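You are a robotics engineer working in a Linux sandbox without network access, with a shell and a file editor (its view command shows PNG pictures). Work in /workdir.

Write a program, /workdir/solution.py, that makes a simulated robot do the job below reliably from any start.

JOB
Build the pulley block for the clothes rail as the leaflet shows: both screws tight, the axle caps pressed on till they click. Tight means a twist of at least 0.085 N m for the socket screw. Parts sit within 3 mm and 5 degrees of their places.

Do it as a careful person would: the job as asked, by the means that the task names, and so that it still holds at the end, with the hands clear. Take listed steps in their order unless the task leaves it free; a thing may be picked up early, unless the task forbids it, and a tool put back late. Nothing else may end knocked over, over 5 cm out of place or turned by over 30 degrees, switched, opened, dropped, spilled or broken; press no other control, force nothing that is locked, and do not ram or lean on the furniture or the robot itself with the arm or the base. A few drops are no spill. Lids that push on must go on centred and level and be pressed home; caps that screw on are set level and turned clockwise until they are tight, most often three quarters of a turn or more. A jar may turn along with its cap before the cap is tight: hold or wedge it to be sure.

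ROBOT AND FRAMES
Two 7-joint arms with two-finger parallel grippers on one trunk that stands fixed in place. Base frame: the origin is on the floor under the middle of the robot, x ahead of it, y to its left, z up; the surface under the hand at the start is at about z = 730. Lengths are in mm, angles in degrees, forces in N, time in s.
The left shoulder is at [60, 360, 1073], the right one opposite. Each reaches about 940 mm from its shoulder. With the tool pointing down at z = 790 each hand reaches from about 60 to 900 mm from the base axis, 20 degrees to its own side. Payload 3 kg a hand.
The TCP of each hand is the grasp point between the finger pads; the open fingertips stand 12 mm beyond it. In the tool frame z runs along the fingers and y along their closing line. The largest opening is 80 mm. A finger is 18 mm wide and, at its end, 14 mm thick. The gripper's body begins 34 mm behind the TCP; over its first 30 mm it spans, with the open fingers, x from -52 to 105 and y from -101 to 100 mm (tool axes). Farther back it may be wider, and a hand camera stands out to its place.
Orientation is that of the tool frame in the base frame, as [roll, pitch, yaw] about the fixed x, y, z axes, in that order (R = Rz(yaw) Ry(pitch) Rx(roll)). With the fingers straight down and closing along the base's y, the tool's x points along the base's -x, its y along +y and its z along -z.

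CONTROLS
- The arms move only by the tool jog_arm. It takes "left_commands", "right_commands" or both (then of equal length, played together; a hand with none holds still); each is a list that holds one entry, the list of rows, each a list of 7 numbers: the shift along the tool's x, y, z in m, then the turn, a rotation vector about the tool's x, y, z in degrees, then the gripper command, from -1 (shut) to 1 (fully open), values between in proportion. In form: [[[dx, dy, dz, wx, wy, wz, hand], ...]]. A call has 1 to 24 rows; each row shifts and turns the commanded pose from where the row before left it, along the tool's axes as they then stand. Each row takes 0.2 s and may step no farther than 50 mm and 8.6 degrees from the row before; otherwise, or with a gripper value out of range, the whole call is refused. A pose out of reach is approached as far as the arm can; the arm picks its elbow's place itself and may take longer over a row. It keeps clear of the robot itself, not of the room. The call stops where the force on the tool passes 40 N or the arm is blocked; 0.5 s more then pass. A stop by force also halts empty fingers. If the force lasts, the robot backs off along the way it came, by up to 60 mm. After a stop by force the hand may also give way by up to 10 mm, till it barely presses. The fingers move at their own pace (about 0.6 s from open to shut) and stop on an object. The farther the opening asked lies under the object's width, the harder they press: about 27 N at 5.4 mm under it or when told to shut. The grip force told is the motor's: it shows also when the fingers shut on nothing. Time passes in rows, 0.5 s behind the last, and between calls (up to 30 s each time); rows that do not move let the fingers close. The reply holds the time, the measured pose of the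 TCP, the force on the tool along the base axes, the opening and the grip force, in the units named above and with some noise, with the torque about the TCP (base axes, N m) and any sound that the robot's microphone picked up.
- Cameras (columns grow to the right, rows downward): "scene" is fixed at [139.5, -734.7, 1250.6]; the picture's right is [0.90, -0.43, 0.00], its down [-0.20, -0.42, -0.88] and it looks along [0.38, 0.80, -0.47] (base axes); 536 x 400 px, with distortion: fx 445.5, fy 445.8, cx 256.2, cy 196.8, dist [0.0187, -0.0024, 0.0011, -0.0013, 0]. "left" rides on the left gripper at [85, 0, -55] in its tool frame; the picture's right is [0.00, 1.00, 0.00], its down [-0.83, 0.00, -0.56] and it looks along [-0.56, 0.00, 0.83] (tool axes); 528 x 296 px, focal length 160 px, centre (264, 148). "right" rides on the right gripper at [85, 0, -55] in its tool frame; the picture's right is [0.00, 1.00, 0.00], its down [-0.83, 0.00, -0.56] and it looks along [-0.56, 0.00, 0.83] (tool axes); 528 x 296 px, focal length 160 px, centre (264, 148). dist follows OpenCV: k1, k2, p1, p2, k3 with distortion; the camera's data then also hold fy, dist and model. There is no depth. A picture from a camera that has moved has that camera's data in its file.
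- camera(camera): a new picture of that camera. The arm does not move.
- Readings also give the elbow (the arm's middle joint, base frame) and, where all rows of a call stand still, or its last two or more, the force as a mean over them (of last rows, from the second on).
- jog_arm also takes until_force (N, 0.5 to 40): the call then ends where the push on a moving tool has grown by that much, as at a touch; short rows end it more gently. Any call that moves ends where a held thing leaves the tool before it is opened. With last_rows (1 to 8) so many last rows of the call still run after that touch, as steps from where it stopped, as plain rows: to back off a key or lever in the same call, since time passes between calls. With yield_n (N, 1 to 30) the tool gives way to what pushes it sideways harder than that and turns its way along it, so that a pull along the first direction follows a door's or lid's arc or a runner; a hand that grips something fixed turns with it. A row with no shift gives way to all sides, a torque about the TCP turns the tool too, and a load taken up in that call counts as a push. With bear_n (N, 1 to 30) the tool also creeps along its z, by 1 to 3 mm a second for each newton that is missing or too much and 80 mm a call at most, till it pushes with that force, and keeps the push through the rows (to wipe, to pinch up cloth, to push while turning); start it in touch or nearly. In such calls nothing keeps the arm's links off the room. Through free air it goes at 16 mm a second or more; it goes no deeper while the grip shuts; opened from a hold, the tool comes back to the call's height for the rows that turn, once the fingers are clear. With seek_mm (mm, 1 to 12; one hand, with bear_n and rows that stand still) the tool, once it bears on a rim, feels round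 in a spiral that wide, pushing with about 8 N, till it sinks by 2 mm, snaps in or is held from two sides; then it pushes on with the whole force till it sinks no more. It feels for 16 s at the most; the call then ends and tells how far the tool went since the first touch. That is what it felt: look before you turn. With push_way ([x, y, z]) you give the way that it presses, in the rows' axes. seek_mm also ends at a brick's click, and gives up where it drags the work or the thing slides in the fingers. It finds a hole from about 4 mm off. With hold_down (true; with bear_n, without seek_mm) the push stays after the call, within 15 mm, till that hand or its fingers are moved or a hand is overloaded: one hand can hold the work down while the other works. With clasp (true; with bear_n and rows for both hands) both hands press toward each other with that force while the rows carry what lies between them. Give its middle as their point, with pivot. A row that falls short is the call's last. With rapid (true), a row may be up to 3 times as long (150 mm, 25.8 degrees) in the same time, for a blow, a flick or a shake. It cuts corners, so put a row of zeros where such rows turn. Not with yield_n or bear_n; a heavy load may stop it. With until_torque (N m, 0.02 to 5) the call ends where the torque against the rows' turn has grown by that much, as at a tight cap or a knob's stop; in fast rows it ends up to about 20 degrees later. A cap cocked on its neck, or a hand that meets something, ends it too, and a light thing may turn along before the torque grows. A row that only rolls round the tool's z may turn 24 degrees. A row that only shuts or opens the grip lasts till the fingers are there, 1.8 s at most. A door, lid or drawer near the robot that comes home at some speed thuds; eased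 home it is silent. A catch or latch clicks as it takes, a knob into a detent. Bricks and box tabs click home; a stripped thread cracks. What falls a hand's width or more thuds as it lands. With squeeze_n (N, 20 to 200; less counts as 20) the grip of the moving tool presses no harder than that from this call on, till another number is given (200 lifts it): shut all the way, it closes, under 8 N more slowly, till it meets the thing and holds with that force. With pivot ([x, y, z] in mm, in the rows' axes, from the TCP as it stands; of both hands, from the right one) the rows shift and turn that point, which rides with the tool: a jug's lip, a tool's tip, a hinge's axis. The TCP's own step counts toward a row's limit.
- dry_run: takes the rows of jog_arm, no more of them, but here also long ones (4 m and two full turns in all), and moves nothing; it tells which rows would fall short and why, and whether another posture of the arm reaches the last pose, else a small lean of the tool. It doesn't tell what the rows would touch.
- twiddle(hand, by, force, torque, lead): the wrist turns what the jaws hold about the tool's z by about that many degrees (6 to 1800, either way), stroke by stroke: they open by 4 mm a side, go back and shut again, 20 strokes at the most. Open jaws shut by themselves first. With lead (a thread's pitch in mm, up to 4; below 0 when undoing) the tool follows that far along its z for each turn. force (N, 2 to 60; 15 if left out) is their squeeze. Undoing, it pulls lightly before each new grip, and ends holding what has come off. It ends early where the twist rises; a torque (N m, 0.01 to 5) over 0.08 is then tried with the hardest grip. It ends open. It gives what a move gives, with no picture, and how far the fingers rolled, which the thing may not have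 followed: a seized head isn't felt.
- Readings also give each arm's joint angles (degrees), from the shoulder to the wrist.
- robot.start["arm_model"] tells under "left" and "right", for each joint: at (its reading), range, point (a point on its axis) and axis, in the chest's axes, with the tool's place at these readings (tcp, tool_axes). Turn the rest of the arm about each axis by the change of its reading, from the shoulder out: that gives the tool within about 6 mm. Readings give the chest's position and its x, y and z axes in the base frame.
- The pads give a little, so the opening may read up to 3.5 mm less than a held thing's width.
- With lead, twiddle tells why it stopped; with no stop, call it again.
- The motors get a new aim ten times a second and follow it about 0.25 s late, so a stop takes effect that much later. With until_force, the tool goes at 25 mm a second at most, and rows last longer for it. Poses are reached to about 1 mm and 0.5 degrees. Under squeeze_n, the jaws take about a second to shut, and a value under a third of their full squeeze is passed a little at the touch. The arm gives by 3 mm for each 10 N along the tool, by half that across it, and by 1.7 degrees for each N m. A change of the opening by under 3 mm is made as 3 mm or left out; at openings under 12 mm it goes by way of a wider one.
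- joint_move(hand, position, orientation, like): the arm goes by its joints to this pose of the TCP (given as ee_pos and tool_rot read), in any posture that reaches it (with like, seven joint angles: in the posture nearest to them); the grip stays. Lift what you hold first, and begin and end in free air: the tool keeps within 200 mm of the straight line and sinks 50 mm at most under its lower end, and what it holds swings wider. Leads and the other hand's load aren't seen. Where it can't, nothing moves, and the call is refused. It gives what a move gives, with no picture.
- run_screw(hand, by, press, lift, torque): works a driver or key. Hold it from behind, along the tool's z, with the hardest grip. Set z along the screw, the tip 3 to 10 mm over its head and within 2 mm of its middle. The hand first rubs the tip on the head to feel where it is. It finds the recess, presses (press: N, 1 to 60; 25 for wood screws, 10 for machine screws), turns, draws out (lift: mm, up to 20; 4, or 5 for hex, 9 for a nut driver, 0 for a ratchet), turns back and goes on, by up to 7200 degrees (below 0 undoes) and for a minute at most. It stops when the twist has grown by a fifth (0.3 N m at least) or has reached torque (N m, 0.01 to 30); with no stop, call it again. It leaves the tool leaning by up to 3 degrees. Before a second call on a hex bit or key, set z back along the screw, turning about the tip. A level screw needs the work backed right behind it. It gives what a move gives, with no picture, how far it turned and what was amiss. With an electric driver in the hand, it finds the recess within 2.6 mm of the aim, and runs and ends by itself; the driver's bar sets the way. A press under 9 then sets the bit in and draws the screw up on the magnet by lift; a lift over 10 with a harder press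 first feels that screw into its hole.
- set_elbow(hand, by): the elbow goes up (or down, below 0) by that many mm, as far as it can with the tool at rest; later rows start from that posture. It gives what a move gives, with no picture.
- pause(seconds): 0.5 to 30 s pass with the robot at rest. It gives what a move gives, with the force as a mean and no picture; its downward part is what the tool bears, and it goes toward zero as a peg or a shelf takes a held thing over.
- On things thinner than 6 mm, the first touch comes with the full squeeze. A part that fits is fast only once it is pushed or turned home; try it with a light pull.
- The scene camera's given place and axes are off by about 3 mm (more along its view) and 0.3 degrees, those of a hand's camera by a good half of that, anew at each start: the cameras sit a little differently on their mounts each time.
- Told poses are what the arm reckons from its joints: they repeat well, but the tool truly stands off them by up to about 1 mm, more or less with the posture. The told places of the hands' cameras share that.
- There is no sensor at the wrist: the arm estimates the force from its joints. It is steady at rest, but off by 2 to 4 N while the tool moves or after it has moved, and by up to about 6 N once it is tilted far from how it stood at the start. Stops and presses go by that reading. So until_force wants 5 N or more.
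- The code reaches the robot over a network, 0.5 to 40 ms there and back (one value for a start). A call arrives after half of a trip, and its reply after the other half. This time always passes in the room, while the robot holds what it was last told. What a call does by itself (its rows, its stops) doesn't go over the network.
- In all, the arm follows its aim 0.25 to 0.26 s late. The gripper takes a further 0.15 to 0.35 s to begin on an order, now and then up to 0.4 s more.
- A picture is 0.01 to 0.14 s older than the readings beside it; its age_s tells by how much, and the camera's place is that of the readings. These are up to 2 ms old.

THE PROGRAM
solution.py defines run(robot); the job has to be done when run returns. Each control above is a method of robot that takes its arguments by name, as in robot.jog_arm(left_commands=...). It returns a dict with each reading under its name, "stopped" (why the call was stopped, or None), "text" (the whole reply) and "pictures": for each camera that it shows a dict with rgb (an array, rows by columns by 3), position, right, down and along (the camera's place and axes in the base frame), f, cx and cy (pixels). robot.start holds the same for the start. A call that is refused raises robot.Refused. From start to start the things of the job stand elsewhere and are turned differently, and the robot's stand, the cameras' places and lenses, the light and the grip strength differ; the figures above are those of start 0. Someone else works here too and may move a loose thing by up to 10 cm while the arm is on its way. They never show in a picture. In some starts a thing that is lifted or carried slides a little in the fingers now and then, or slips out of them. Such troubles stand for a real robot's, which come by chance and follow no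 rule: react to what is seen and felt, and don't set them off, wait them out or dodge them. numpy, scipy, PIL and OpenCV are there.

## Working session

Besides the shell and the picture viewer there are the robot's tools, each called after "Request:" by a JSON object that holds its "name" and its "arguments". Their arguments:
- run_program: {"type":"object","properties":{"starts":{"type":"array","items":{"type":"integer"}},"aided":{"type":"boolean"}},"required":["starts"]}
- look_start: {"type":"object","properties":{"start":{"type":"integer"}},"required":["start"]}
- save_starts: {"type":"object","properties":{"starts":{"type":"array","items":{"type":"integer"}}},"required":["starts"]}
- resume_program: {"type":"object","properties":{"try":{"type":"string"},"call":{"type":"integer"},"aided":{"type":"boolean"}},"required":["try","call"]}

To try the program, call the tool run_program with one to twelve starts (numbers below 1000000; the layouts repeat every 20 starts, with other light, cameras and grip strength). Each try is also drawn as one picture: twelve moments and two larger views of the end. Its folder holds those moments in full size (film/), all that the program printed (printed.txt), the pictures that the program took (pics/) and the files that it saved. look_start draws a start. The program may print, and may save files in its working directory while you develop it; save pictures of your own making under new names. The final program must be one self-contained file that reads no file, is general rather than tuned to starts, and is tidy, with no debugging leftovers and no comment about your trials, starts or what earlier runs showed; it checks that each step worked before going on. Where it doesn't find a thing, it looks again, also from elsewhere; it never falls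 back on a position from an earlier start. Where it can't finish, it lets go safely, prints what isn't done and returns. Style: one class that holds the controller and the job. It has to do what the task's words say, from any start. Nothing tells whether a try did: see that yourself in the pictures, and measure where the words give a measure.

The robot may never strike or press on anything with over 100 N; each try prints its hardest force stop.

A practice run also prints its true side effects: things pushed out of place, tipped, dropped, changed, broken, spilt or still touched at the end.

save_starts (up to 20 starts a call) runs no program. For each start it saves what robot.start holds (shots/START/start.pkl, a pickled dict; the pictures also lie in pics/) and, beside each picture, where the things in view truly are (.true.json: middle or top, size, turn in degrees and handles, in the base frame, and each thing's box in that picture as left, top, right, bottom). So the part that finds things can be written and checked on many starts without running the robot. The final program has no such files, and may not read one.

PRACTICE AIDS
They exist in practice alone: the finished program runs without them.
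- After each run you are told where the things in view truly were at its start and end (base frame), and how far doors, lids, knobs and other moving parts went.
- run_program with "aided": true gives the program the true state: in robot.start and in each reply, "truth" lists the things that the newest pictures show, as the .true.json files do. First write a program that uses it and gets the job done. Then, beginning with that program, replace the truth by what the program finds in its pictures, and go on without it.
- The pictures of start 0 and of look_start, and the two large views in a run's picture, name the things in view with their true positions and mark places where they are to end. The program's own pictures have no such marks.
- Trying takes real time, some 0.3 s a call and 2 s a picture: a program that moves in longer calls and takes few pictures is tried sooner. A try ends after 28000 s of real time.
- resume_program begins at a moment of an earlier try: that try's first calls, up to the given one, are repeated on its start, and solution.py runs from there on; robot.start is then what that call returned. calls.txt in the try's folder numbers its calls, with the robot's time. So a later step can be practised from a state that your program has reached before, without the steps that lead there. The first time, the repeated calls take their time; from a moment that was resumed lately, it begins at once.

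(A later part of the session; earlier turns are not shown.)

```bash
cd /workdir/dev; cat p1.py
```

```text
"""Builds the pulley block for the clothes rail. Lengths are in mm and angles in degrees."""
import itertools
from types import SimpleNamespace as Record

import cv2
import numpy as np
from scipy.ndimage import distance_transform_edt, maximum_filter1d
from scipy.spatial.distance import cdist
from scipy.spatial.transform import Rotation


TABLE, BOARD = 730, 742


def pose(position=(0, 0, 0), yaw=0, pitch=0, roll=0):
    matrix = np.eye(4)
    matrix[:3, :3] = Rotation.from_euler('xyz', [roll, pitch, yaw], degrees=True).as_matrix()
    matrix[:3, 3] = position
    return matrix


def carry(matrix, points):
    return np.asarray(points, float) @ matrix[:3, :3].T + matrix[:3, 3]


def nudged(matrix, change):
    """Shift a pose (mm) and turn it about its own origin (degrees), in the outer frame's axes."""
    result = matrix.copy()
    result[:3, :3] = Rotation.from_rotvec(change[3:6], degrees=True).as_matrix() @ matrix[:3, :3]
    result[:3, 3] += change[:3]
    return result


def offset(start, end):
    """The change by which one pose is nudged into another."""
    turn = Rotation.from_matrix(end[:3, :3] @ start[:3, :3].T).as_rotvec(degrees=True)
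    return np.r_[end[:3, 3] - start[:3, 3], turn]


def slab(x, y, z, radius=0):
    """An upright prism with rounded corners, given by its spans."""
    return (np.mean(x), np.mean(y), np.ptp(x) / 2, np.ptp(y) / 2, radius, *z)


def disc(radius, z, x=0, y=0):
    return (x, y, radius, radius, radius, *z)


def prism_distance(prisms, points, longer=0):
    x, y, half_x, half_y, radius, low, high = prisms.T
    dx = np.abs(points[..., 0, None] - x) - half_x + radius
    dy = np.abs(points[..., 1, None] - y) - half_y + radius
    side = np.hypot(np.maximum(dx, 0), np.maximum(dy, 0)) + np.minimum(np.maximum(dx, dy), 0) - radius
    end = np.maximum(low - points[..., 2, None], points[..., 2, None] - high) - longer
    return (np.hypot(np.maximum(side, 0), np.maximum(end, 0)) + np.minimum(np.maximum(side, end), 0)).min(-1)


def distance(body, points):
    """Signed distance of points, in the body's own frame, from its surface."""
    outside = prism_distance(body.solids, points)
    if len(body.holes):
        return np.maximum(outside, -prism_distance(body.holes, points, longer=0.5))
    return outside


def outline(prism, spacing):
    """Points round a prism's foot and the directions of its rim there."""
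    x, y, half_x, half_y, radius, low, _ = prism
    angles = np.radians([np.linspace(a, a + 90, 13) for a in (0, 90, 180, 270)])
    corners = np.array([[1, 1], [-1, 1], [-1, -1], [1, -1]]) * [half_x - radius, half_y - radius]
    path = (corners[:, None] + radius * np.stack([np.cos(angles), np.sin(angles)], -1)).reshape(-1, 2)
    path = np.vstack([path, path[:1]]) + [x, y]
    length = np.r_[0, np.cumsum(np.linalg.norm(np.diff(path, axis=0), axis=1))]
    count = max(12, int(length[-1] / spacing))
    marks = (np.arange(count) + 0.5) * length[-1] / count
    behind, ahead = (np.stack([np.interp(marks + d, length, path[:, 0]), np.interp(marks + d, length, path[:, 1]),
                               np.full(count, low)], -1) for d in (-0.2, 0.2))
    return (behind + ahead) / 2, (ahead - behind) * length[-1] / count / 0.4


def shape(solids, holes=(), spacing=1.5, **facts):
    """A body of upright prisms with prisms cut out of it, and points along all their rims."""
    body = Record(solids=np.array(solids, float), holes=np.array(holes, float).reshape(-1, 7), spacing=spacing, **facts)
    body.outlines = [(prism, *outline(prism, spacing)) for prism in [*body.solids, *body.holes]]
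    body.rims = np.vstack([points + [0, 0, lift] for prism, points, _ in body.outlines for lift in (0, prism[6] - prism[5])])
    body.steps = np.vstack([steps for _, _, steps in body.outlines for _ in range(2)])
    on_surface = np.abs(distance(body, body.rims)) < 0.2
    body.rims, body.steps = body.rims[on_surface], body.steps[on_surface]
    body.radius = np.linalg.norm(body.rims, axis=1).max()
    return body


def visible_edges(body, to_camera):
    """The rims and upright contours of a body that a camera can see: points and steps along them."""
    eye = np.linalg.inv(to_camera)[:3, 3]
    points, steps = [body.rims], [body.steps]
    for x, y, half_x, half_y, radius, low, high in body.solids:
        corners = np.array([[1, 1], [-1, 1], [-1, -1], [1, -1]]) * [half_x - radius, half_y - radius] + [x, y]
        if radius:
            rays = eye[:2] - corners
            gaps = np.maximum(np.linalg.norm(rays, axis=1), radius)
            angles = np.arctan2(rays[:, 1], rays[:, 0]) + np.outer([1, -1], np.arccos(radius / gaps))
            corners = np.unique((corners + radius * np.stack([np.cos(angles), np.sin(angles)], -1)).reshape(-1, 2), axis=0)
        count = max(1, round((high - low) / body.spacing))
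        heights = low + (np.arange(count) + 0.5) * (high - low) / count
        lines = np.array([[*corner, z] for corner in corners for z in heights])
        lines = lines[np.abs(distance(body, lines)) < 0.05]
        points.append(lines)
        steps.append(np.tile([0, 0, (high - low) / count], (len(lines), 1)))
    points, steps = np.vstack(points), np.vstack(steps)
    rays = eye - points
    rays /= np.linalg.norm(rays, axis=1, keepdims=True)
    marks = np.r_[0.6, np.arange(1.5, min(2 * body.radius, 45), 1.5)]
    seen = distance(body, points[:, None] + rays[:, None] * marks[:, None]).min(1) > -0.1
    return points[seen], steps[seen]


def pixels(view, points):
    """Where points in the camera's frame lie in the picture."""
    return points[..., :2] / np.maximum(points[..., 2:], 1) * view.focal + view.centre


def sample(image, spots):
    if not spots.size:
        return np.zeros(spots.shape[:-1] + image.shape[2:])
    flat = spots.reshape(-1, spots.shape[-2], 2).astype(np.float32)
    values = cv2.remap(image, flat, None, cv2.INTER_LINEAR, borderMode=cv2.BORDER_CONSTANT)
    return values.reshape(spots.shape[:-1] + image.shape[2:])


def heights_at(terrain, points):
    rows = np.clip(np.rint(points[..., 0]).astype(int), 0, terrain.shape[0] - 1)
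    columns = np.clip(np.rint(points[..., 1]).astype(int) + terrain.shape[1] // 2, 0, terrain.shape[1] - 1)
    return terrain[rows, columns]


def prism_corners(prism):
    foot = outline(prism, 3)[0]
    return np.vstack([foot, foot + [0, 0, prism[6] - prism[5]]])


def stamp(terrain, body, place):
    """Raise the terrain, a map of heights with a cell for each square millimetre, to cover a body."""
    for prism in body.solids:
        points = carry(place, prism_corners(prism))
        cells = np.rint(points[:, 1::-1] + [terrain.shape[1] // 2, 0]).astype(np.int32)
        low, high = np.clip([cells.min(0), cells.max(0) + 1], [[0], [1]], np.array(terrain.shape[::-1]) - [[1], [0]])
        patch = terrain[low[1]:high[1], low[0]:high[0]]
        cover = cv2.fillConvexPoly(np.zeros_like(patch), cv2.convexHull((cells - low).astype(np.int32)), points[:, 2].max())
        np.maximum(patch, cover, out=patch)


def hide(mask, view, points):
    """Blank the part of a picture that some points in the base frame enclose."""
    spots = pixels(view, carry(np.linalg.inv(view.camera), points))
    cv2.fillConvexPoly(mask, cv2.convexHull(np.clip(np.rint(spots), -4000, 4000).astype(np.int32)), 0)


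def hide_body(mask, view, body, place, margin):
    for prism in body.solids:
        hide(mask, view, carry(place, prism_corners(prism + margin * np.array([0, 0, 1, 1, 1, -1, 1]))))


def drawn_edges(view, body, to_camera, terrain=None):
    """Visible edge points of a body with their pixels, normals and weights in the picture."""
    points, steps = visible_edges(body, to_camera)
    spots = pixels(view, carry(to_camera, points))
    along = pixels(view, carry(to_camera, points + steps)) - spots
    lengths = np.linalg.norm(along, axis=1) + 1e-6
    normals = along[:, ::-1] * [1, -1] / lengths[:, None]
    overlap = np.exp(-0.5 * cdist(spots, spots, 'sqeuclidean') / 1.2 ** 2) * (normals @ normals.T) ** 2 @ lengths
    weights = lengths / np.maximum(1, overlap / 3)
    if terrain is not None:
        world = carry(view.camera @ to_camera, points)
        rays = world[:, None] + (view.camera[:3, 3] - world)[:, None] * np.linspace(0.005, 0.6, 50)[:, None]
        weights = weights * (heights_at(terrain, rays) < rays[..., 2] + 2).all(1)
    return Record(points=points, spots=spots, normals=normals, weights=weights)


def ramp(values, low, high):
    return np.clip((values - low) / (high - low), 0, 1)


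def colour_maps(view, board_colour):
    """How much each pixel looks like each of the parts' materials, judged against the board."""
    logs = np.log(view.image + 6) - board_colour
    red, blue = logs[..., 0] - logs[..., 1], logs[..., 2] - logs[..., 1]
    window = int(np.clip(75 * view.focal / (view.camera[2, 3] - TABLE), 20, 100)) * 2 + 1
    around = np.log(cv2.medianBlur(view.image.astype(np.uint8), window) + 6.0) - board_colour
    bright = logs[..., 1] - around[..., 1]
    neutral = ramp(np.abs(red - blue), 0.4, 0.2) * ramp(np.abs(red + blue - 0.1), 0.3, 0.2)
    unlike = np.linalg.norm(logs - around - bright[..., None], axis=2)
    maps = {'red': ramp(red + blue, 0.25, 0.45) * ramp(red, 0.3, 0.5),
            'blue': ramp(blue, 0.14, 0.28),
            'yellow': np.maximum(ramp(red + blue, -0.05, -0.25), ramp(bright, 0.5, 0.8) * ramp(red + blue, 0.06, 0)),
            'white': ramp(bright, 0.15, 0.4) * neutral,
            'black': ramp(bright, -0.15, -0.45) * neutral,
            'steel': np.maximum(ramp(np.abs(bright), 0.1, 0.3), ramp(unlike, 0.05, 0.12)) * neutral,
            'wood': ramp(bright, 0.1, 0.3) * ramp(red - blue, 0.15, 0.25)}
    return {name: values.astype(np.float32) for name, values in maps.items()}


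def edge_support(views, body, place, shifts=np.zeros((1, 3)), reach=1.0, terrain=None):
    """For each shift of a body, the share of its edges in view that the pictures show, and their length."""
    shown, length = np.zeros(len(shifts)), np.zeros(len(shifts))
    for view in views:
        to_view = np.linalg.inv(view.camera)
        edges = drawn_edges(view, body, to_view @ place, terrain)
        spots = pixels(view, carry(to_view, carry(place, edges.points) + shifts[:, None]))
        sides = spots + reach * edges.normals, spots - reach * edges.normals
        first, second = (sample(view.image, side) for side in sides)
        contrast = (((first - second) / (first + second + 20)) ** 2).sum(-1)
        support = contrast / (contrast + 0.12 ** 2 * reach)
        if view.colours:
            support *= 0.5 + 0.5 * np.maximum(*(sample(view.colours[body.colour], side) for side in sides))
        weights = edges.weights * (sample(view.clear, spots) > 0.99)
        shown += (support * weights).sum(1)
        length += weights.sum(1)
    return shown / (length + 10), length


def fit_edges(pairs, relative, spread, widths=(2.0, 1.0, 0.7), terrain=None):
    """Find the parameters under which the bodies' edges lie on the pictures' edges.

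    pairs: (view, body); relative(parameters): each body's pose in its camera; spread: how far
    each parameter may be off; widths: the search range of each round, in pixels.
    """
    spread = np.asarray(spread, float)
    free = np.flatnonzero(spread)
    found = np.zeros(len(spread))
    for width in widths:
        offsets = np.arange(-3 * width - 1, 3 * width + 1.01, 0.25)
        moved = [relative(found + 0.01 * spread[k] * np.eye(len(spread))[k]) for k in free]
        slopes, profiles, weights = [], [], []
        for index, ((view, body), to_camera) in enumerate(zip(pairs, relative(found))):
            edges = drawn_edges(view, body, to_camera, terrain)
            slopes.append(np.stack([((pixels(view, carry(poses[index], edges.points)) - edges.spots) * edges.normals).sum(1)
                                    for poses in moved], 1) * 100)
            colours = sample(view.image, edges.spots[:, None] + edges.normals[:, None] * offsets[:, None])
            rises = (colours[:, 4:] - colours[:, :-4]) / (colours.mean(1, keepdims=True) + 10)
            profiles.append(np.linalg.norm(rises, axis=2))
            weights.append(edges.weights * (sample(view.clear, edges.spots) > 0.99))
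        slopes, profiles, weights = np.vstack(slopes), np.vstack(profiles), np.concatenate(weights)
        offsets, before = offsets[2:-2], found[free] / spread[free]
        change = np.zeros(len(free))
        for _ in range(12):
            near = np.exp(-0.5 * ((offsets - (slopes @ change)[:, None]) / width) ** 2)
            votes = (profiles / 0.12) ** 4 * near + 1e-9
            targets = votes @ offsets / votes.sum(1)
            strength = (profiles * near).max(1)
            trust = weights * strength ** 2 / (strength ** 2 + 0.15 ** 2)
            trust = trust / (1 + ((targets - slopes @ change) / width) ** 2) / width ** 2 * 0.2
            change = np.linalg.solve((slopes.T * trust) @ slopes + np.eye(len(free)), slopes.T @ (trust * targets) - before)
        found[free] += change * spread[free]
    return found


def lean_of(place):
    """The angle between a pose's z axis and the vertical."""
    return np.degrees(np.arccos(np.clip(place[2, 2], -1, 1)))


def grid(span, step):
    marks = np.arange(-(span // step), span // step + 1) * step
    return np.array([(x, y, 0.0) for x in marks for y in marks])


def settle_on_edges(views, body, place, spread, terrain):
    """Refine a pose; gives it with the share and the length of its edges that the pictures show."""
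    spread = [*spread[:5], 0 if body.round and lean_of(place) % 180 < 1 else spread[5]]
    change = fit_edges([(view, body) for view in views],
                       lambda change: [np.linalg.inv(view.camera) @ nudged(place, change) for view in views],
                       spread, terrain=terrain)
    place = nudged(place, change)
    share, length = edge_support(views, body, place, terrain=terrain)
    return Record(body=body, place=place, middle=carry(place, body.middle), share=share[0],
                  merit=(share[0] - 0.3) * length[0] ** 0.5, seat=None, level=not spread[3])


def confirm(views, body, place, terrain, span=3):
    """Find a body within a few millimetres of a pose that it is expected to have."""
    shifts = grid(span, 1)
    best = shifts[np.argmax(edge_support(views, body, place, shifts, terrain=terrain)[0])]
    return settle_on_edges(views, body, nudged(place, [*best, 0, 0, 0]), [2, 2, 0.5, 0, 0, 3], terrain)


def sits_at(views, fit, place, play, terrain):
    """Whether a body that was found near a seat is in it, and not beside it or askew on the rim of a pocket."""
    if np.linalg.norm(fit.place[:3, 3] - place[:3, 3]) > play:
        return False
    return not fit.body.pocketed or lean_of(settle_on_edges(views, fit.body, fit.place, [1, 1, 1.5, 6, 6, 2], terrain).place) < 5.3


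def slid_along(views, body, place):
    """The pose of a long body, shifted along its length to where the pictures show the most of it."""
    reach = max(0, int(body.radius) - 25)
    shifts = np.outer(np.arange(-reach, reach + 1), place[:3, np.argmax(np.ptp(body.rims, axis=0))])
    share, length = edge_support(views, body, place, shifts, reach=1.8)
    return nudged(place, [*shifts[np.argmax((share - 0.3) * length ** 0.5)], 0, 0, 0])


def recognise(views, body, near, terrain, span, axis=None):
    """Find how a body rests near a point: standing, lying, upside down or leaning on something. Its axis may be known."""
    rests, leans = body.rests, body.leans
    if axis is not None:
        along = pose(yaw=np.degrees(np.arctan2(axis[1], axis[0])), pitch=np.degrees(np.arccos(axis[2])))
        rests, leans = [rest for rest in rests if abs(rest[:3, 2] @ axis) > 0.97], [along, along @ pose(pitch=180)]
    ground = cv2.erode(terrain, np.ones((5, 5)))
    uneven = np.ptp(heights_at(terrain, near + grid(body.radius + 3, 3))) > 3
    step = np.mean([np.linalg.norm(view.camera[:3, 3] - near) / view.focal for view in views]) * 1.5
    shifts, guesses = grid(span, step), []
    for stable, attitude in [(True, a) for a in rests] + [(False, a) for a in leans if uneven or not rests]:
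        rims, places = carry(attitude, body.rims), near - carry(attitude, body.middle) + shifts
        places[:, 2] = (heights_at(ground, rims[::2] + places[:, None]) - rims[::2, 2]).max(1)
        place = nudged(attitude, [*np.median(places, 0), 0, 0, 0])
        share, length = edge_support(views, body, place, places - place[:3, 3], reach=1.8)
        merits = (share - 0.3) * length ** 0.5
        guesses.append((merits.max(), stable, nudged(attitude, [*places[np.argmax(merits)], 0, 0, 0])))
    guesses.sort(key=lambda guess: -guess[0])
    fits = [settle_on_edges(views, body, slid_along(views, body, place), [3, 3, 0.5, 0, 0, 8], terrain)
            for _, _, place in [guess for guess in guesses if guess[1]][:4]]
    for _, _, place in [guess for guess in guesses if not guess[1]][:4]:
        fit = settle_on_edges(views, body, slid_along(views, body, place), [3, 3, 3, 8, 8, 8], terrain)
        fit.merit *= 0.92
        if all(abs(lean_of(fit.place) - lean_of(rest)) > 8 for rest in rests):
            fits.append(fit)
    fits.sort(key=lambda fit: -fit.merit)
    fits[0].rivals = fits[1:]  # DEV
    return fits[0]


def fit_held(view, body, tool, hold):
    """How a thing sits in the fingers, from a picture: it may have slid down between the pads and tilted."""
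    pads, slides = tool @ pose((0, 0, 5)), np.r_[0, np.arange(2.5, 12.5, 0.5)]
    shares, lengths = edge_support([view], body, tool @ hold, np.outer(slides, [0, 0, -1]))
    slide = slides[np.argmax(shares * (lengths + 10) / (lengths[0] + 10) + 0.05 * (slides == 0))]
    guess = np.linalg.inv(pads) @ raised(tool @ hold, -slide)
    change = fit_edges([(view, body)], lambda change: [np.linalg.inv(view.camera) @ pads @ nudged(np.eye(4), change) @ guess],
                       [0.7, 0.7, 0.5, 2, 2, 0] if slide else [0.7, 0.7, 0, 0, 0, 0], (2, 1.4, 1, 0.7))
    return np.linalg.inv(tool) @ pads @ nudged(np.eye(4), change) @ guess


def fit_tip(view, body, tool, hold, slack):
    """How a thin rod sits in the fingers, from where a picture shows its tip.

    The rod is told by being unlike its background, as its highlight would pass for an edge. A swing
    toward or away from the camera is harder to see than one across, and counts only beyond a slack angle.
    """
    logs = np.log(view.image + 6) - np.log(cv2.medianBlur(np.uint8(view.image), 15) + 6.0)
    bright = logs.mean(2)
    unlike = np.float32(np.tanh(np.hypot(np.linalg.norm(logs - bright[..., None], axis=2) / 0.12, bright / 0.5)))
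    to_camera, (radius, end) = np.linalg.inv(view.camera) @ tool, body.tip
    pivot, tip = carry(hold, [(0, 0, body.grip), (0, 0, end)])
    ways = np.array([np.cross(hold[:3, 2], [0, 1, 0]), [0, 1, 0]])
    swings = np.mgrid[-9:10:0.2, -4:4:0.2].reshape(2, -1).T
    around = np.mgrid[-6:6.1:0.5, -6:6.1:0.5].reshape(2, -1).T
    outside = np.hypot(around[:, 0], 1.3 * np.minimum(around[:, 1], 0)) - radius * view.focal / carry(to_camera, tip)[2]
    pattern = -outside * np.exp(-0.5 * (outside / 1.2) ** 2) * np.where(around[:, 1] > 0, 0.4, 1)
    pattern /= np.where(pattern > 0, pattern[pattern > 0].sum(), -pattern[pattern < 0].sum())
    likeness = sample(unlike, pixels(view, carry(to_camera, tip + swings @ ways))[:, None] + around) @ pattern
    swing = swings[np.argmax(likeness - 0.001 * (swings ** 2).sum(1))]
    fit_tip.last = swing, likeness.max()  # DEV
    angles = np.degrees(swing / (body.grip - end))
    turn = np.cross(angles * [abs(angles[0]) > slack, abs(swing[1]) > 0.7] @ ways, hold[:3, 2])
    return nudged(pose(pivot), [0, 0, 0, *turn]) @ pose(-pivot) @ hold


def news_in(view, earlier):
    """How much each pixel of a picture differs from an earlier one that was taken from about the same place."""
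    rows, columns = np.indices(view.clear.shape)
    rays = np.dstack([(np.dstack([columns, rows]) - view.centre) / view.focal, np.ones(rows.shape)])
    spots = pixels(earlier, carry(np.linalg.inv(earlier.camera) @ view.camera, 230 * rays))
    now, before, window = np.log(view.image + 6), np.log(sample(earlier.image, spots) + 6), np.ones((3, 3))
    now -= cv2.medianBlur(np.uint8(np.clip(128 + 100 * (now - before), 0, 255)), 41) / np.float32(100) - 1.28
    change = np.maximum(now - cv2.dilate(before, window), cv2.erode(before, window) - now).max(2)
    return ramp(change, 0.04, 0.14) * view.clear * sample(earlier.clear, spots)


def favour_news(view, earlier):
    """Play down the colours in a picture wherever an earlier one showed the same."""
    news = cv2.dilate(news_in(view, earlier), np.ones((3, 3)))
    view.colours = {name: colour * (0.25 + 0.75 * news) for name, colour in view.colours.items()}


def trace_rod(views, earlier, near, terrain, chance):
    """Search at random for a short rod that some pictures show and earlier ones do not; votes: in how many it is new."""
    news = [cv2.GaussianBlur(news_in(*pair), (0, 0), 1.2) for pair in zip(views, earlier)]
    ground = cv2.erode(terrain, np.ones((3, 3)))

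    def votes(points):
        return sum(sample(change, pixels(view, carry(np.linalg.inv(view.camera), points))) for view, change in zip(views, news))

    cells = np.stack([near + grid(260, 3)] * 3)
    cells[..., 2] = heights_at(ground, cells) + [[4], [13], [23]]
    cells = cells.reshape(-1, 3)[np.argsort(-votes(cells).ravel())[:150]]
    rods = np.hstack([cells.repeat(150, 0), chance.normal(size=(22500, 3))])
    for scatter in 4, 3, 2, 1.5, 1, 0.6, 0.3, 0:
        rods[:, 3:] /= np.linalg.norm(rods[:, 3:], axis=1, keepdims=True)
        axes = rods[:, None, :3] + rods[:, None, 3:] * np.linspace(-22, 22, 15)[:, None]
        gaps = (axes[..., 2] - heights_at(ground, axes)).min(1) - 1 - 4 * np.hypot(rods[:, 3], rods[:, 4])
        scores = votes(axes).mean(1) - 0.1 * np.maximum(np.abs(gaps) - 1.5, 0)
        rods = rods[np.argsort(-scores)[:150]].repeat(30, 0)
        rods += scatter * chance.normal(size=rods.shape) * [1, 1, 1, 0.05, 0.05, 0.05]
    return Record(middle=rods[0, :3], axis=rods[0, 3:], votes=scores.max())


def colour_peaks(views, body, area, known, count):
    """The cells of an area (rows by columns of base points, 3 mm apart) most like a body in colour."""
    total, seen = np.zeros(area.shape[:2], np.float32), np.zeros(area.shape[:2], np.float32)
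    for view in views:
        colour = view.colours[body.colour].copy()
        for other in known:
            if other.body.colour == body.colour:
                hide_body(colour, view, other.body, other.place, 2.5)
        spots = pixels(view, carry(np.linalg.inv(view.camera), area))
        weight = sample(view.clear, spots) / (((area - view.camera[:3, 3]) ** 2).sum(-1) / 300 ** 2)
        total += sample(colour, spots) * weight
        seen += weight
    likeness = total / (seen + 0.05) * (area[..., 2] < 800)
    size = min(body.radius, 25) / 3
    likeness = cv2.GaussianBlur(likeness, (0, 0), 0.55 * size) - 0.5 * cv2.GaussianBlur(likeness, (0, 0), 1.5 * size)
    peaks = []
    while len(peaks) < count and likeness.max() > 0.06:
        peaks.append(area[np.unravel_index(np.argmax(likeness), likeness.shape)])
        likeness[np.linalg.norm(area - peaks[-1], axis=2) < 1.3 * body.radius] = 0
    return peaks


def best_views(views, point):
    """The pictures in the order of how well they show a point."""
    def drawback(view):
        spot = pixels(view, carry(np.linalg.inv(view.camera), [point]))
        return np.linalg.norm(view.camera[:3, 3] - point) + 1000 * (sample(view.clear, spot)[0] < 0.9)
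    return sorted(views, key=drawback)


def hand_view(shot, tool, width, mount, board_colour):
    """A hand camera's picture with the camera's pose and a mask of what the fingers leave clear."""
    told = pose(shot['position'])
    told[:3, :3] = Rotation.from_matrix(np.stack([shot['right'], shot['down'], shot['along']], 1)).as_matrix()
    view = Record(image=cv2.GaussianBlur(np.float32(shot['rgb']), (0, 0), 0.6), focal=shot['f'],
                  centre=np.array([shot['cx'], shot['cy']]) - 0.5, tool=tool, told=told, camera=told @ mount, colours=None)
    view.clear = np.zeros(view.image.shape[:2], np.float32)
    view.clear[2:-16, 2:-2] = 1
    for side in 1, -1:
        finger = [[x, side * (width / 2 + y), z] for x in (-11, 11) for y, z in ((-1, 13), (17, 13), (-1, -36), (30, -36))]
        hide(view.clear, view, carry(tool, finger))
    if board_colour is not None:
        view.colours = colour_maps(view, board_colour)
    return view


def colour_of(views, points):
    """The median hue that the pictures show at some points, as logarithms against green."""
    logs = []
    for view in views:
        spots = pixels(view, carry(np.linalg.inv(view.camera), points))
        logs.append(np.log(sample(view.image, spots) + 6)[sample(view.clear, spots) > 0.99])
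    logs = np.vstack(logs)
    return np.median(logs - logs[:, 1:2], 0)
```

```bash
cd /workdir/dev; cat p_shapes.py p_hand.py p_bench.py; cat build.py smoke.py x_cheek.py ed.py
```

```text
def attitudes(leans, step=20, turn=360):
    return [pose(yaw=yaw, pitch=lean) for lean in leans for yaw in (range(0, turn, step) if lean % 180 else [0])]


def part(name, colour, solids, holes, **facts):
    """A thing that the robot handles.

    rests and leans: how it may lie on level and on uneven ground; grip: the height on its axis at which
    it is held; width: what the fingers span there; spins: the yaws of the hand on it; turns: the yaws in
    which it fits; stands: whether it keeps upright by itself; two_ended: whether either end may be up;
    tip: the radius and the height of a thin end; pocketed: whether its seat is a pocket;
    clear: the share of its edges that a good picture shows; play: how far from its seat it may seem to be.
    """
    usual = dict(middle=(0, 0, 0), round=True, spins=range(0, 360, 15), turns=range(0, 360, 15), stands=True, two_ended=False, tip=None,
                 pocketed=False, clear=0.35, play=2.5)
    return shape(solids, holes, name=name, colour=colour, **{**usual, **facts})


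def sheave(name, colour, radius):
    return part(name, colour, [disc(radius, (5.7, 7.5)), disc(radius, (-7.5, -5.7)), disc(radius - 6, (-5.7, 5.7))],
                [disc(8.2, (-7.5, 7.5))], rests=attitudes([0]) + attitudes([90], 15, 180), leans=attitudes([15, 30, 48], 30),
                grip=1.5, width=2 * radius, two_ended=True)


PLATE = slab((-26, 26), (-87, 91), (-6, 6), 14)
AXLE_HOLES = [disc(5.2, (-6, 6), y=25), disc(5.2, (-6, 6), y=-25)]
LOWER_CHEEK = part('lower cheek', 'black', [PLATE],
                   AXLE_HOLES + [disc(3, (-6, 2), y=71), disc(3, (-6, 2), y=-65), disc(10.5, (2, 6), y=-65),
                                 slab((-15.3, 15.3), (55.3, 87.5), (2, 6))], spacing=2, round=False)
UPPER_CHEEK = part('upper cheek', 'wood', [PLATE], AXLE_HOLES + [disc(3.3, (-6, 6), y=71), disc(3.3, (-6, 6), y=-65)],
                   rests=[pose(yaw=yaw) for yaw in range(-88, 89, 4)],
                   leans=[pose((0, 0, 0), yaw, *tilt) for yaw in range(-48, 49, 6) for size in (12, 30, -12, -30) for tilt in ((size, 0), (0, size))]
                   + [pose(yaw=yaw, pitch=pitch) for yaw in range(-12, 13, 6) for pitch in (48, 66, -48, -66)],
                   spacing=2, round=False, grip=-2, width=52, spins=(90, 270), turns=[0], play=3.5)
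AXLE = part('axle', 'steel', [disc(5, (-22, 22)), disc(4, (-23, 23))], [], rests=attitudes([0, 90], 10, 180), leans=attitudes([40, 55, 72], 15),
            grip=10, width=10, stands=False, two_ended=True)
SCREW = part('socket screw', 'steel', [disc(3, (-23, 17)), disc(5, (17, 23))], [disc(2.6, (19, 23))],
             rests=attitudes([0, 87, 180], 10), leans=attitudes([40, 55, 70, 105, 120, 135], 15), grip=19.3, width=10, stands=False,
             tip=(3, -22), clear=0.33, play=4.5)
BUSH = part('flanged bush', 'yellow', [disc(12, (-8.75, -6.75)), disc(8, (-6.75, 8.75))], [disc(5.2, (-8.75, 8.75))],
            rests=attitudes([0, 104, 180]), leans=attitudes([20, 40, 75, 140], 30), grip=2.25, width=16)
LARGE_SHEAVE = sheave('large sheave', 'white', 25)
SMALL_SHEAVE = sheave('small sheave', 'red', 20)
SPACER = part('spacer', 'blue', [disc(9.8, (-11, 11))], [disc(3.3, (-11, 11))], rests=attitudes([0]) + attitudes([90], 15, 180),
              leans=attitudes([25, 60], 30), grip=5, width=19.6, two_ended=True, pocketed=True)
CAP = part('axle cap', 'black', [disc(9.3, (-6.5, 4.5)), disc(8, (4.5, 6.5))], [disc(5, (-6.5, 3))],
           rests=attitudes([0, 90, 180]), leans=attitudes([30, 60, 120, 150], 30), grip=2, width=18.6)
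EYE = part('hanging eye', 'blue', [slab((-15, 15), (-15, 15), (-11, 11)), disc(15, (-3.5, 3.5), y=32.5)],
           [disc(3.3, (-11, 11)), disc(8, (-3.5, 3.5), y=32.5)],
           rests=[pose(yaw=yaw, pitch=pitch) for yaw in range(0, 360, 15) for pitch in (0, 90)],
           leans=[pose(yaw=yaw, roll=roll) for yaw in range(0, 360, 15) for roll in (-17, 20)],
           middle=(0, 11, 0), round=False, grip=6, width=30, spins=range(0, 360, 90), turns=[0], pocketed=True)
DRIVER = part('hex screwdriver', 'yellow', [disc(13.2, (-26.5, 35)), disc(10.8, (35, 40)), disc(2.2, (-98, -26.5))], [],
              rests=attitudes([90], 10), leans=attitudes([60, 74, 103, 114], 10), grip=10, width=27, spins=np.arange(22.5, 360, 45),
              stands=False, tip=(2.4, -96.3), play=8)
DRIVER_TIP = (0, 0, -98)

# The bench's frame has its origin on the floor under the middle between the lower cheek's axle holes.
FIXTURES = Record(solids=np.array(
    [slab((-215, 155), (-289, 291), (TABLE, BOARD)),
     slab((-39, 39), (-45, 46), (BOARD, 748)), slab((-9, 9), (-96, 100), (BOARD, 748)), slab((82, 114), (-72, 75), (BOARD, 752)),
     slab((-95, -10), (153, 179), (BOARD, 762)), slab((-45, 35), (-177, -151), (BOARD, 762)), slab((50, 80), (-269, -239), (BOARD, 790))]
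    + [slab((178 + (z - TABLE) / 2, 330), (-340, 340), (z, z + 5)) for z in range(TABLE, 995, 5)]))
CHEEKS = [(LOWER_CHEEK, (0, 0, 748)), (UPPER_CHEEK, (98, 0, 758))]
DRIVER_HOME = (65, -254, 844)
RACKED = [(AXLE, (-25, 166, 769)), (AXLE, (-80, 166, 769)), (SCREW, (-30, -164, 769)), (SCREW, (20, -164, 769)), (DRIVER, DRIVER_HOME)]
LOOSE = [EYE, LARGE_SHEAVE, SMALL_SHEAVE, SPACER, BUSH, BUSH, CAP, CAP]
STACK = [(AXLE, (0, 25, 769)), (AXLE, (0, -25, 769)), (BUSH, (0, 25, 762.75)), (BUSH, (0, -25, 762.75)),
         (LARGE_SHEAVE, (0, 25, 763.5)), (SMALL_SHEAVE, (0, -25, 763.5)), (EYE, (0, 71, 761)), (SPACER, (0, -65, 761))]
COVER_SEAT = (0, 0, 778)
SCREW_SEATS = [(0, 71, 772.5), (0, -65, 772.5)]
CAP_SEATS = [(0, 25, 792), (0, -25, 792)]
TIGHT_HEAD = 790
SIDES = {'left': 1, 'right': -1}
SHOULDERS = {'left': (60, 360), 'right': (60, -360)}
DOWN = np.diag([-1.0, 1, -1, 1])
CAMERA_IN_HAND = (85, 0, -55)
FLANGE_IN_HAND = (0, 0, -207)
FINGERTIP = 12


def tool_pose(position, yaw=0, pitch=0, roll=0):
    """The pose of a hand. Without turns it points down with its camera toward the robot; pitch raises the camera."""
    return pose(position, yaw, pitch, roll) @ DOWN


def raised(place, height):
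    return nudged(place, [0, 0, height, 0, 0, 0])


def hop(count):
    """A small step aside for a repeated try; the steps fill a growing disc."""
    return 0.65 * count ** 0.5 * np.array([np.cos(2.4 * count), np.sin(2.4 * count), 0, 0, 0, 0])


def reach_to(hand, point):
    return np.hypot(*(point[:2] - SHOULDERS[hand]))


def easy_yaw(hand, point):
    """The yaw at a point that leaves the wrist in the middle of its range."""
    x, y = point[:2] - SHOULDERS[hand]
    return np.degrees(np.arctan2(y, x)) - 45 * SIDES[hand]


def tool_angles(hand, tool):
    """Yaw, pitch and roll of a hand, the yaw counted on through the wrist's range."""
    axes = tool @ DOWN
    yaw, pitch, roll = np.degrees(np.arctan2([axes[1, 0], -axes[2, 0], axes[2, 1]], [axes[0, 0], np.hypot(*axes[:2, 0]), axes[2, 2]]))
    easy = easy_yaw(hand, tool[:3, 3])
    return np.array([easy + (yaw - easy + 180) % 360 - 180, pitch, roll])


def box_points(x, y, z, spacing):
    axes = [np.linspace(low, high, int(np.ceil((high - low) / spacing)) + 1) for low, high in (x, y, z)]
    points = np.stack(np.meshgrid(*axes), -1).reshape(-1, 3)
    return points[((points == points.min(0)) | (points == points.max(0))).any(1)]


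GRIPPER = np.vstack([box_points((-25, 25), (-104, 104), (-110, -32), 9), box_points((-54, -20), (-27, 27), (-82, -42), 8),
                     box_points((20, 108), (-20, 20), (-102, -46), 8), box_points((-36, 36), (-94, 94), (-152, -106), 12),
                     *(outline(disc(radius, (z, z)), 12)[0] for radius, z in
                       [(48, -98), (48, -125), (48, -150), (48, -175), (110, -190), (110, -230), (110, -270)])])


def hand_points(shut, opened):
    """Points all over a hand whose fingers travel between two openings."""
    finger = np.vstack([box_points((-9, 9), (shut / 2, opened / 2 + 14), (-10, 12), 4),
                        box_points((-11, 11), (shut / 2, opened / 2 + 26), (-34, -10), 6)])
    return np.vstack([GRIPPER, finger, finger * [1, -1, 1]])


def clearance(terrain, points, place):
    """How far the points of something at a pose are above the terrain."""
    points = carry(place, points)
    return (points[:, 2] - heights_at(terrain, points)).min()


def widened(terrain, margin):
    return cv2.dilate(terrain, np.ones((2 * margin + 1, 2 * margin + 1)))


def room_on(free):
    """For each cell of a terrain, how far it is from the nearest one that is not free."""
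    return distance_transform_edt(free[::4, ::4]).repeat(4, 0).repeat(4, 1) * 4
def match_bench(view):
    """The bench's frame, from the dark and the light cheek side by side in a picture; None if they are not in it."""
    xs, ys = np.meshgrid(np.arange(250, 900, 2.0), np.arange(-450, 450, 2.0), indexing='ij')
    area = np.stack([xs, ys, 0 * xs + 759], -1)
    spots = pixels(view, carry(np.linalg.inv(view.camera), area))
    plan, clear = np.log(sample(view.image.mean(2), spots) + 6), sample(view.clear, spots) > 0.99
    plan[~clear] = np.median(plan[clear])
    plan -= cv2.blur(plan, (41, 41))
    window, yaws, scores = grid(110, 2).reshape(111, 111, 3), range(-45, 46, 3), []
    for yaw in yaws:
        local = carry(pose(yaw=-yaw), window) + [49, 0, 0]
        masks = [np.float32(distance(body, local - [*home[:2], 0]) < 0) for body, home in CHEEKS]
        dark, light = (cv2.filter2D(np.clip(plan, -0.3, 0.3), -1, mask / mask.sum()) for mask in masks)
        scores.append(light - dark)
    scores = np.array(scores)
    for _ in range(4):
        turn, row, column = np.unravel_index(np.argmax(scores), scores.shape)
        scores[:, np.linalg.norm(area - area[row, column], axis=2) < 40] = -1
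        frame = pose([*area[row, column, :2], 0], yaws[turn]) @ pose((-49, 0, 0))
        frame = nudged(frame, fit_edges([(view, body) for body, _ in CHEEKS],
                                        lambda change: [np.linalg.inv(view.camera) @ nudged(frame, change) @ pose(home) for _, home in CHEEKS],
                                        [5, 5, 0, 0, 0, 3], (3, 2, 1)))
        match_bench.score = min(edge_support([view], body, frame @ pose(home))[0][0] for body, home in CHEEKS); match_bench.n = _  # DEV
        if all(edge_support([view], body, frame @ pose(home))[0][0] > 0.48 for body, home in CHEEKS):
            return frame
    return None


def fit_mount(views, frame):
    """How a camera is off its told pose, and the bench's frame, from pictures of the cheeks."""
    def poses(values):
        return [nudged(frame, [*values[6:8], 0, 0, 0, values[8]]) @ pose(CHEEKS[0][1]),
                nudged(frame, [*values[9:12], 0, 0, values[12]]) @ pose(CHEEKS[1][1])]

    def relative(values):
        return [np.linalg.inv(view.told @ nudged(np.eye(4), values[:6])) @ place for view in views for place in poses(values)]

    values = fit_edges([(view, body) for view in views for body, _ in CHEEKS], relative,
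                       [2, 2, 2, 0.2, 0.2, 0.2, 3, 3, 1, 3, 3, 0.1, 1], (6, 4, 3, 2, 1, 0.7, 0.7))
    return nudged(np.eye(4), values[:6]), raised(poses(values)[0], -CHEEKS[0][1][2])
"""build.py [final | extra.py]"""
import sys, os
os.chdir(os.path.dirname(os.path.abspath(__file__)))
text = '\n\n\n'.join(open(f).read().strip('\n') for f in ('p1.py', 'p_shapes.py', 'p_hand.py', 'p_bench.py', 'p2.py')) + '\n'
open('core.py', 'w').write(text)
if sys.argv[1:] == ['final']:
    text = ''.join(l for l in text.splitlines(True) if not l.rstrip().endswith('# DEV'))
else:
    text += '\n\n' + open('devlog.py').read() + ''.join('\n\n' + open(f).read() for f in sys.argv[1:])
compile(text, 'solution.py', 'exec')
open('../solution.py', 'w').write(text)
print(len(text.splitlines()), 'lines')
"""smoke.py: runs ../solution.py's MAIN (dev build) on the mock, with the logging, in /tmp/smoke"""
import os,sys,runpy,importlib.util
import mock
from mock import *
Ls=layouts(); spec=importlib.util.spec_from_file_location('sol','../solution.py'); sol=importlib.util.module_from_spec(spec)
src=open('../solution.py').read(); head,tail=src.split('import pickle as _pickle',1)
m=Mock(Ls[int(sys.argv[1])],0,1); b=attach(m); os.makedirs('/tmp/smoke',exist_ok=True); os.chdir('/tmp/smoke')
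rd=m.read
def read(*a):
    r=rd(*a); r.update({h+'_contact_force':[0,0,0] for h in SIDES}); return r
m.read=read; m.start=read(None); m.start['pictures']={'scene':{'rgb':np.full(3,int(sys.argv[1]))}}
core.PulleyBuilder=type(b); core.match_bench.score=0
tail=tail.replace("def crop(views, fit, title):","def crop(views, fit, title):\n        return").replace("    wrap_held()\n","").replace("    wrap_trace()\n","")
exec('import pickle as _pickle'+tail,vars(core)); core.run(m)
print(os.popen("grep -E 'DROP|SNAG|Error|TIMEOUT|END' log.txt | cut -c1-120 | head -20").read())
LIMIT = 1500
PulleyBuilder.ATTEMPTS = 9
DROPS = 2
POOL = ['axle', 'flanged bush', 'large sheave', 'small sheave', 'hanging eye', 'spacer', 'upper cheek', 'socket screw', 'hex screwdriver', 'axle cap', 'socket screw', 'axle']
def MAIN(b):
    rng = np.random.default_rng(int(b.robot.start['pictures']['scene']['rgb'].sum()))
    plan = ['upper cheek', 'upper cheek', str(rng.choice(['socket screw', 'hex screwdriver', 'hex screwdriver', 'axle']))]; b.log('DRILL', plan); print('drill', *plan)
    jog = b.jog
    def drop(rows, **options):
        name = b.held and b.held.thing.body.name
        if name in plan and not options and len(rows) > 2 and np.abs(np.array(rows)[:, :2]).sum() > 40 and rng.random() < 0.8:
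            plan.remove(name); k = int(rng.integers(0, min(len(rows), 21))); held = b.held
            b.log('DROP', name, k, len(rows))
            rows = [list(r) for r in rows[:k + 3]]
            for r in rows[k:]: r[6] = min(80, held.width + 16)
            b.held = None; jog(rows); jog([[0] * 6 + [min(80, held.width + 16)]]); 
            b.opening[b.hand] = min(80, held.width + 16)
            held.thing.near = carry(b.tool() @ held.hold, held.thing.body.middle)
            held.thing.near[2] = heights_at(b.terrain(), held.thing.near) + 8
            raise RuntimeError(f'DRILL the {name} slipped')
        return jog(rows, **options)
    b.jog = drop
    b.build()
def sub(path, old, new):
    s=open(path).read(); assert s.count(old)==1,(path,old,s.count(old)); open(path,'w').write(s.replace(old,new))
def between(path,a,b,new):
    s=open(path).read(); i=s.index(a); j=s.index(b,i); open(path,'w').write(s[:i]+new+s[j:])
```

```bash
cd /workdir; ls; ls -d runs/* 2>/dev/null | tail -15; cat dev/lg.sh; cat dev/devlog.py | head -120
```

```text
a.png
b.png
dev
layouts.txt
m0.png
m1.png
pics
runs
shots
solution.py
start0
runs/027_start189
runs/027_start190
runs/027_start191
runs/028_start192
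runs/028_start193
runs/028_start194
runs/028_start195
runs/028_start196
runs/028_start197
runs/028_start198
runs/028_start199
runs/028_start200
runs/028_start201
runs/028_start202
runs/028_start203
#!/bin/bash
# lg.sh RUN FROM TO
awk -v a=$2 -v b=$3 '$1>=a && $1<=b' /workdir/runs/$1/log.txt | grep -v -E "  pic |dry_run" | sed -e "s/[a-z]* joints allow[^]]*\]//; s/{'bear_n': 8}/B/; s/{'until_force': \([0-9]*\)}/U\1/; s/HELD truth-est/H/; s/truth-est/T/; s/  */ /g; s/jog //; s/stopped in row.*/STOP/; s/stops so far.*//; s/ Mz [-0-9.]* / /; s/array//g; s/ lean 0 / /; s/ [0-9.]*s$//; s/\[ /[/g" | cut -c1-${4:-170}
import pickle as _pickle, time as _time, traceback as _tb


def _install_logging():
    L = open('log.txt', 'w', buffering=1)
    S = Record(n=0, truth={}, b=None, pics=[], crops=[], depth=0, t0=_time.process_time())
    np.set_printoptions(suppress=True, precision=1, linewidth=200)
    def log(*a): print('%4d %6.1f' % (S.n, S.b.reading['clock']), *a, file=L)
    def things(r):
        T = r.get('truth')
        return [] if T is None else T['things'] if isinstance(T, dict) else T
    def truth_of(name, p):
        c = [t for t in S.truth.values() if t['name'] == name]
        if not c: return ''
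        t = min(c, key=lambda t: np.linalg.norm(np.array(t['centre']) - p))
        return 'truth-est %s tilt %d yaw %d' % (np.array(t['centre']) - p, t['tilt'], t['yaw'])
    def centre(body, place): return carry(place, {'hanging eye': (0, 16.25, 0), 'hex screwdriver': (0, 0, -29), 'upper cheek': (0, 2, 0), 'lower cheek': (0, 2, 0)}.get(body.name, (0, 0, 0)))
    class Spy:
        def __init__(s, r): s.r = r; s.start = r.start; s.Refused = r.Refused
        def __getattr__(s, name):
            def call(**kw):
                S.n += 1
                if S.b.reading['clock'] > LIMIT: raise TimeoutError('dev limit')
                r = getattr(s.r, name)(**kw); b = S.b; h = b.hand
                if things(r): S.truth = dict(enumerate(things(r)))
                extra = ' | '.join(l for l in r['text'].split('\n') if not l.startswith(('left_', 'right_', 'chest', 'clock', 'truth')) and 'joints allow' not in l)
                if name == 'jog_arm':
                    b.reading = r; held = ''
                    if b.held: held = 'HELD ' + truth_of(b.held.thing.body.name, centre(b.held.thing.body, b.tool() @ b.held.hold))
                    log('  jog', h[0], len(kw[h + '_commands'][0]), {k: v for k, v in kw.items() if 'comm' not in k} or '', np.array(r[h + '_ee_pos']), tool_angles(h, b.tool()),
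                        'F', r[h + '_contact_force'], 'Mz', r[h + '_moment'][2], 'w', r[h + '_width'], held, extra[:110])
                elif name == 'camera':
                    S.pics.append(dict(n=S.n, hand=h, tool=b.tool(), width=b.read('width'), mount=b.mount[h], colour=b.board_colour.get(h), truth=things(r),
                                       shot={k: v for k, v in r['pictures'][h].items() if k != 'rgb'}, frame=b.frames.get(h),
                                       held=b.held and (b.held.thing.body.name, b.held.hold), things=[(t.body.name, t.place) for t in b.things]))
                    log('  pic', len(S.pics) - 1, h)
                else: log('  ' + name, {k: v for k, v in r.items() if k not in ('text', 'truth', 'pictures')}, r['text'][:300])
                return r
            return call
    def crop(views, fit, title):
        for view in views[-3:]:
            e = drawn_edges(view, fit.body, np.linalg.inv(view.camera) @ fit.place)
            if not len(e.spots): continue
            c = (e.spots.max(0) + e.spots.min(0)) / 2; k = min(4, 150 / (np.ptp(e.spots, axis=0).max() + 12))
            M = np.float32([[-k, 0, 80 + k * c[0]], [0, -k, 80 + k * c[1]]])
            im = (255 * np.clip(cv2.warpAffine(view.image, M, (160, 160), flags=cv2.INTER_CUBIC) / 255, 0, 1) ** 0.65).astype(np.uint8)
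            for u in (e.spots @ M[:, :2].T + M[:, 2])[::2]:
                if 0 <= u[0] < 159 and 0 <= u[1] < 159: im[int(u[1] + .5), int(u[0] + .5)] = (255, 0, 255)
            cv2.putText(im, '%d %s %.2f' % (S.n, title, fit.share), (1, 11), 0, .38, (0, 255, 255), 1)
            S.crops.append(im)
    def wrap_fit(name):
        f = globals()[name]
        def g(views, body, *a, **k):
            t = _time.process_time(); fit = f(views, body, *a, **k); p = centre(body, fit.place)
            log('   ', name, len(views), body.name, p, 'moved', (fit.place - a[0])[:3, 3] if name == 'confirm' else '', 'lean %.0f share %.2f merit %.1f' % (lean_of(fit.place), fit.share, fit.merit),
                [(round(lean_of(g.place)), round(float(g.merit), 1)) for g in getattr(fit, 'rivals', [])[:3]] or '', truth_of(body.name, p), '%.1fs' % (_time.process_time() - t))
            if fit.share > .3 or name == 'confirm': crop(views if name != 'confirm' or len(views) < 3 else [], fit, name[:3])
            return fit
        globals()[name] = g
    wrap_fit('confirm'); wrap_fit('recognise')
    def wrap(name, after=None):
        f = getattr(PulleyBuilder, name)
        def g(b, *a, **k):
            log(name.upper(), b.hand, *[getattr(x, 'name', None) or getattr(getattr(x, 'body', None), 'name', None) or (x if isinstance(x, (tuple, str)) else '') for x in a])
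            try: r = f(b, *a, **k)
            except Exception as e:
                if not getattr(e, 'seen', 0): log('SNAG', repr(e)); e.seen = 1
                raise
            if after: after(b, r, *a)
            return r
        setattr(PulleyBuilder, name, g)
    for name in ('fit', 'run_in', 'tighten', 'press', 'find', 'insert', 'set_down', 'check_seated', 'spot_loose_parts', 'cover', 'search', 'sweep', 'overlook'): wrap(name)
    def wrap_held():
        f = fit_held
        def g(view, body, tool, hold):
            H = f(view, body, tool, hold); P = tool @ H; tip = [0, 0, body.solids[:, 5].min()]; sh = edge_support([view], body, P)[0][0]
            log('    sight', body.name, 'tip', (carry(P, tip) - carry(tool @ hold, tip)), 'lean %.1f share %.2f' % (lean_of(P), sh), truth_of(body.name, centre(body, P)))
            crop([view], Record(body=body, place=P, share=sh), 'held'); return H
        globals()['fit_held'] = g
        f2 = fit_tip
        def g2(view, body, tool, hold, slack):
            H = f2(view, body, tool, hold, slack); P = tool @ H
            log('    tip', body.name, g2.last[0], '%.2f' % g2.last[1], 'slack', slack, 'lean %.1f' % lean_of(P), truth_of(body.name, centre(body, P)))
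            crop([view], Record(body=body, place=P, share=g2.last[1]), 'tip'); return H
        globals()['fit_tip'] = g2
    wrap_held()
    def wrap_trace():
        f = trace_rod
        def g(*a):
            r = f(*a); p, ax = r.middle, r.axis; log('    trace', p, 'lean %.0f yaw %.0f score %.2f' % (np.degrees(np.arccos(abs(ax[2]))), np.degrees(np.arctan2(ax[1], ax[0])), r.votes), truth_of('axle', p), truth_of('socket screw', p)); return r
        globals()['trace_rod'] = g
    wrap_trace()
    wrap('sight', lambda b, r, target, *a, **k: log('    host', offset(target, r)[[0, 1, 5]]))
    wrap('take', lambda b, r, thing, ways, views: log('  ways', len(ways), ways and ('cost %.0f' % ways[0].cost, tool_angles(b.hand, ways[0].tool), tool_angles(b.hand, ways[0].target @ np.linalg.inv(ways[0].hold)), 'lean %.0f' % lean_of(ways[0].target))))
    wrap('calibrate', lambda b, r: log('  mount', b.mount[b.hand][:3, 3], 'frame', b.frame()[:2, 3], '%.2f' % np.degrees(b.frame()[1, 0]), truth_of('lower cheek', carry(b.frame(), (0, 2, 748))), 'score', match_bench.score))
    def run(robot):
        b = S.b = PulleyBuilder(Spy(robot)); b.log = log; b.S = S
        try: MAIN(b)
        except Exception: log(_tb.format_exc()); print(_tb.format_exc()[-300:])
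        finally:
            log('END cpu %.0f' % (_time.process_time() - S.t0))
            _pickle.dump(S.pics, open('pics.pkl', 'wb'))
            for k in range(0, len(S.crops), 60):
                c = S.crops[k:k + 60]; c += [c[0] * 0] * (-len(c) % 10)
                cv2.imwrite('crops%d.jpg' % (k // 60), np.vstack([np.hstack(c[i:i + 10]) for i in range(0, len(c), 10)])[..., ::-1])
    globals()['run'] = run


LIMIT = 1500
PulleyBuilder.ATTEMPTS = 7
def MAIN(b): b.build()


_install_logging()
```

```bash
cd /workdir; grep -n -E "TIGHTEN|SNAG|DROP" runs/028_start197/log.txt | cut -c1-140 | tail -30
```

```text
395: 229  366.7 DROP upper cheek 6 7
398: 231  369.8 SNAG RuntimeError('DRILL the upper cheek slipped')
526: 326  595.2 TIGHTEN right (0, 71, 772.5)
543: 337  609.5 DROP hex screwdriver 2 18
546: 339  611.8 SNAG RuntimeError('DRILL the hex screwdriver slipped')
547: 339  611.8 TIGHTEN right (0, 71, 772.5)
685: 431  797.1 TIGHTEN right (0, -65, 772.5)
709: 451  829.7 SNAG RuntimeError('the driver missed the socket')
710: 451  829.7 TIGHTEN right (0, -65, 772.5)
785: 503  927.2 SNAG RuntimeError('the axle cap does not go into its seat')
822: 527  975.8 SNAG RuntimeError('the axle cap does not go into its seat')
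858: 550 1023.7 SNAG RuntimeError('the axle cap does not go into its seat')
895: 574 1072.9 SNAG RuntimeError('the axle cap does not go into its seat')
930: 596 1120.3 SNAG RuntimeError('the axle cap does not go into its seat')
967: 620 1168.1 SNAG RuntimeError('the axle cap does not go into its seat')
1002: 642 1216.7 SNAG RuntimeError('the axle cap does not go into its seat')
1038: 665 1254.3 SNAG RuntimeError('the axle cap does not go into its seat')
1075: 689 1303.8 SNAG RuntimeError('the axle cap does not go into its seat')
```

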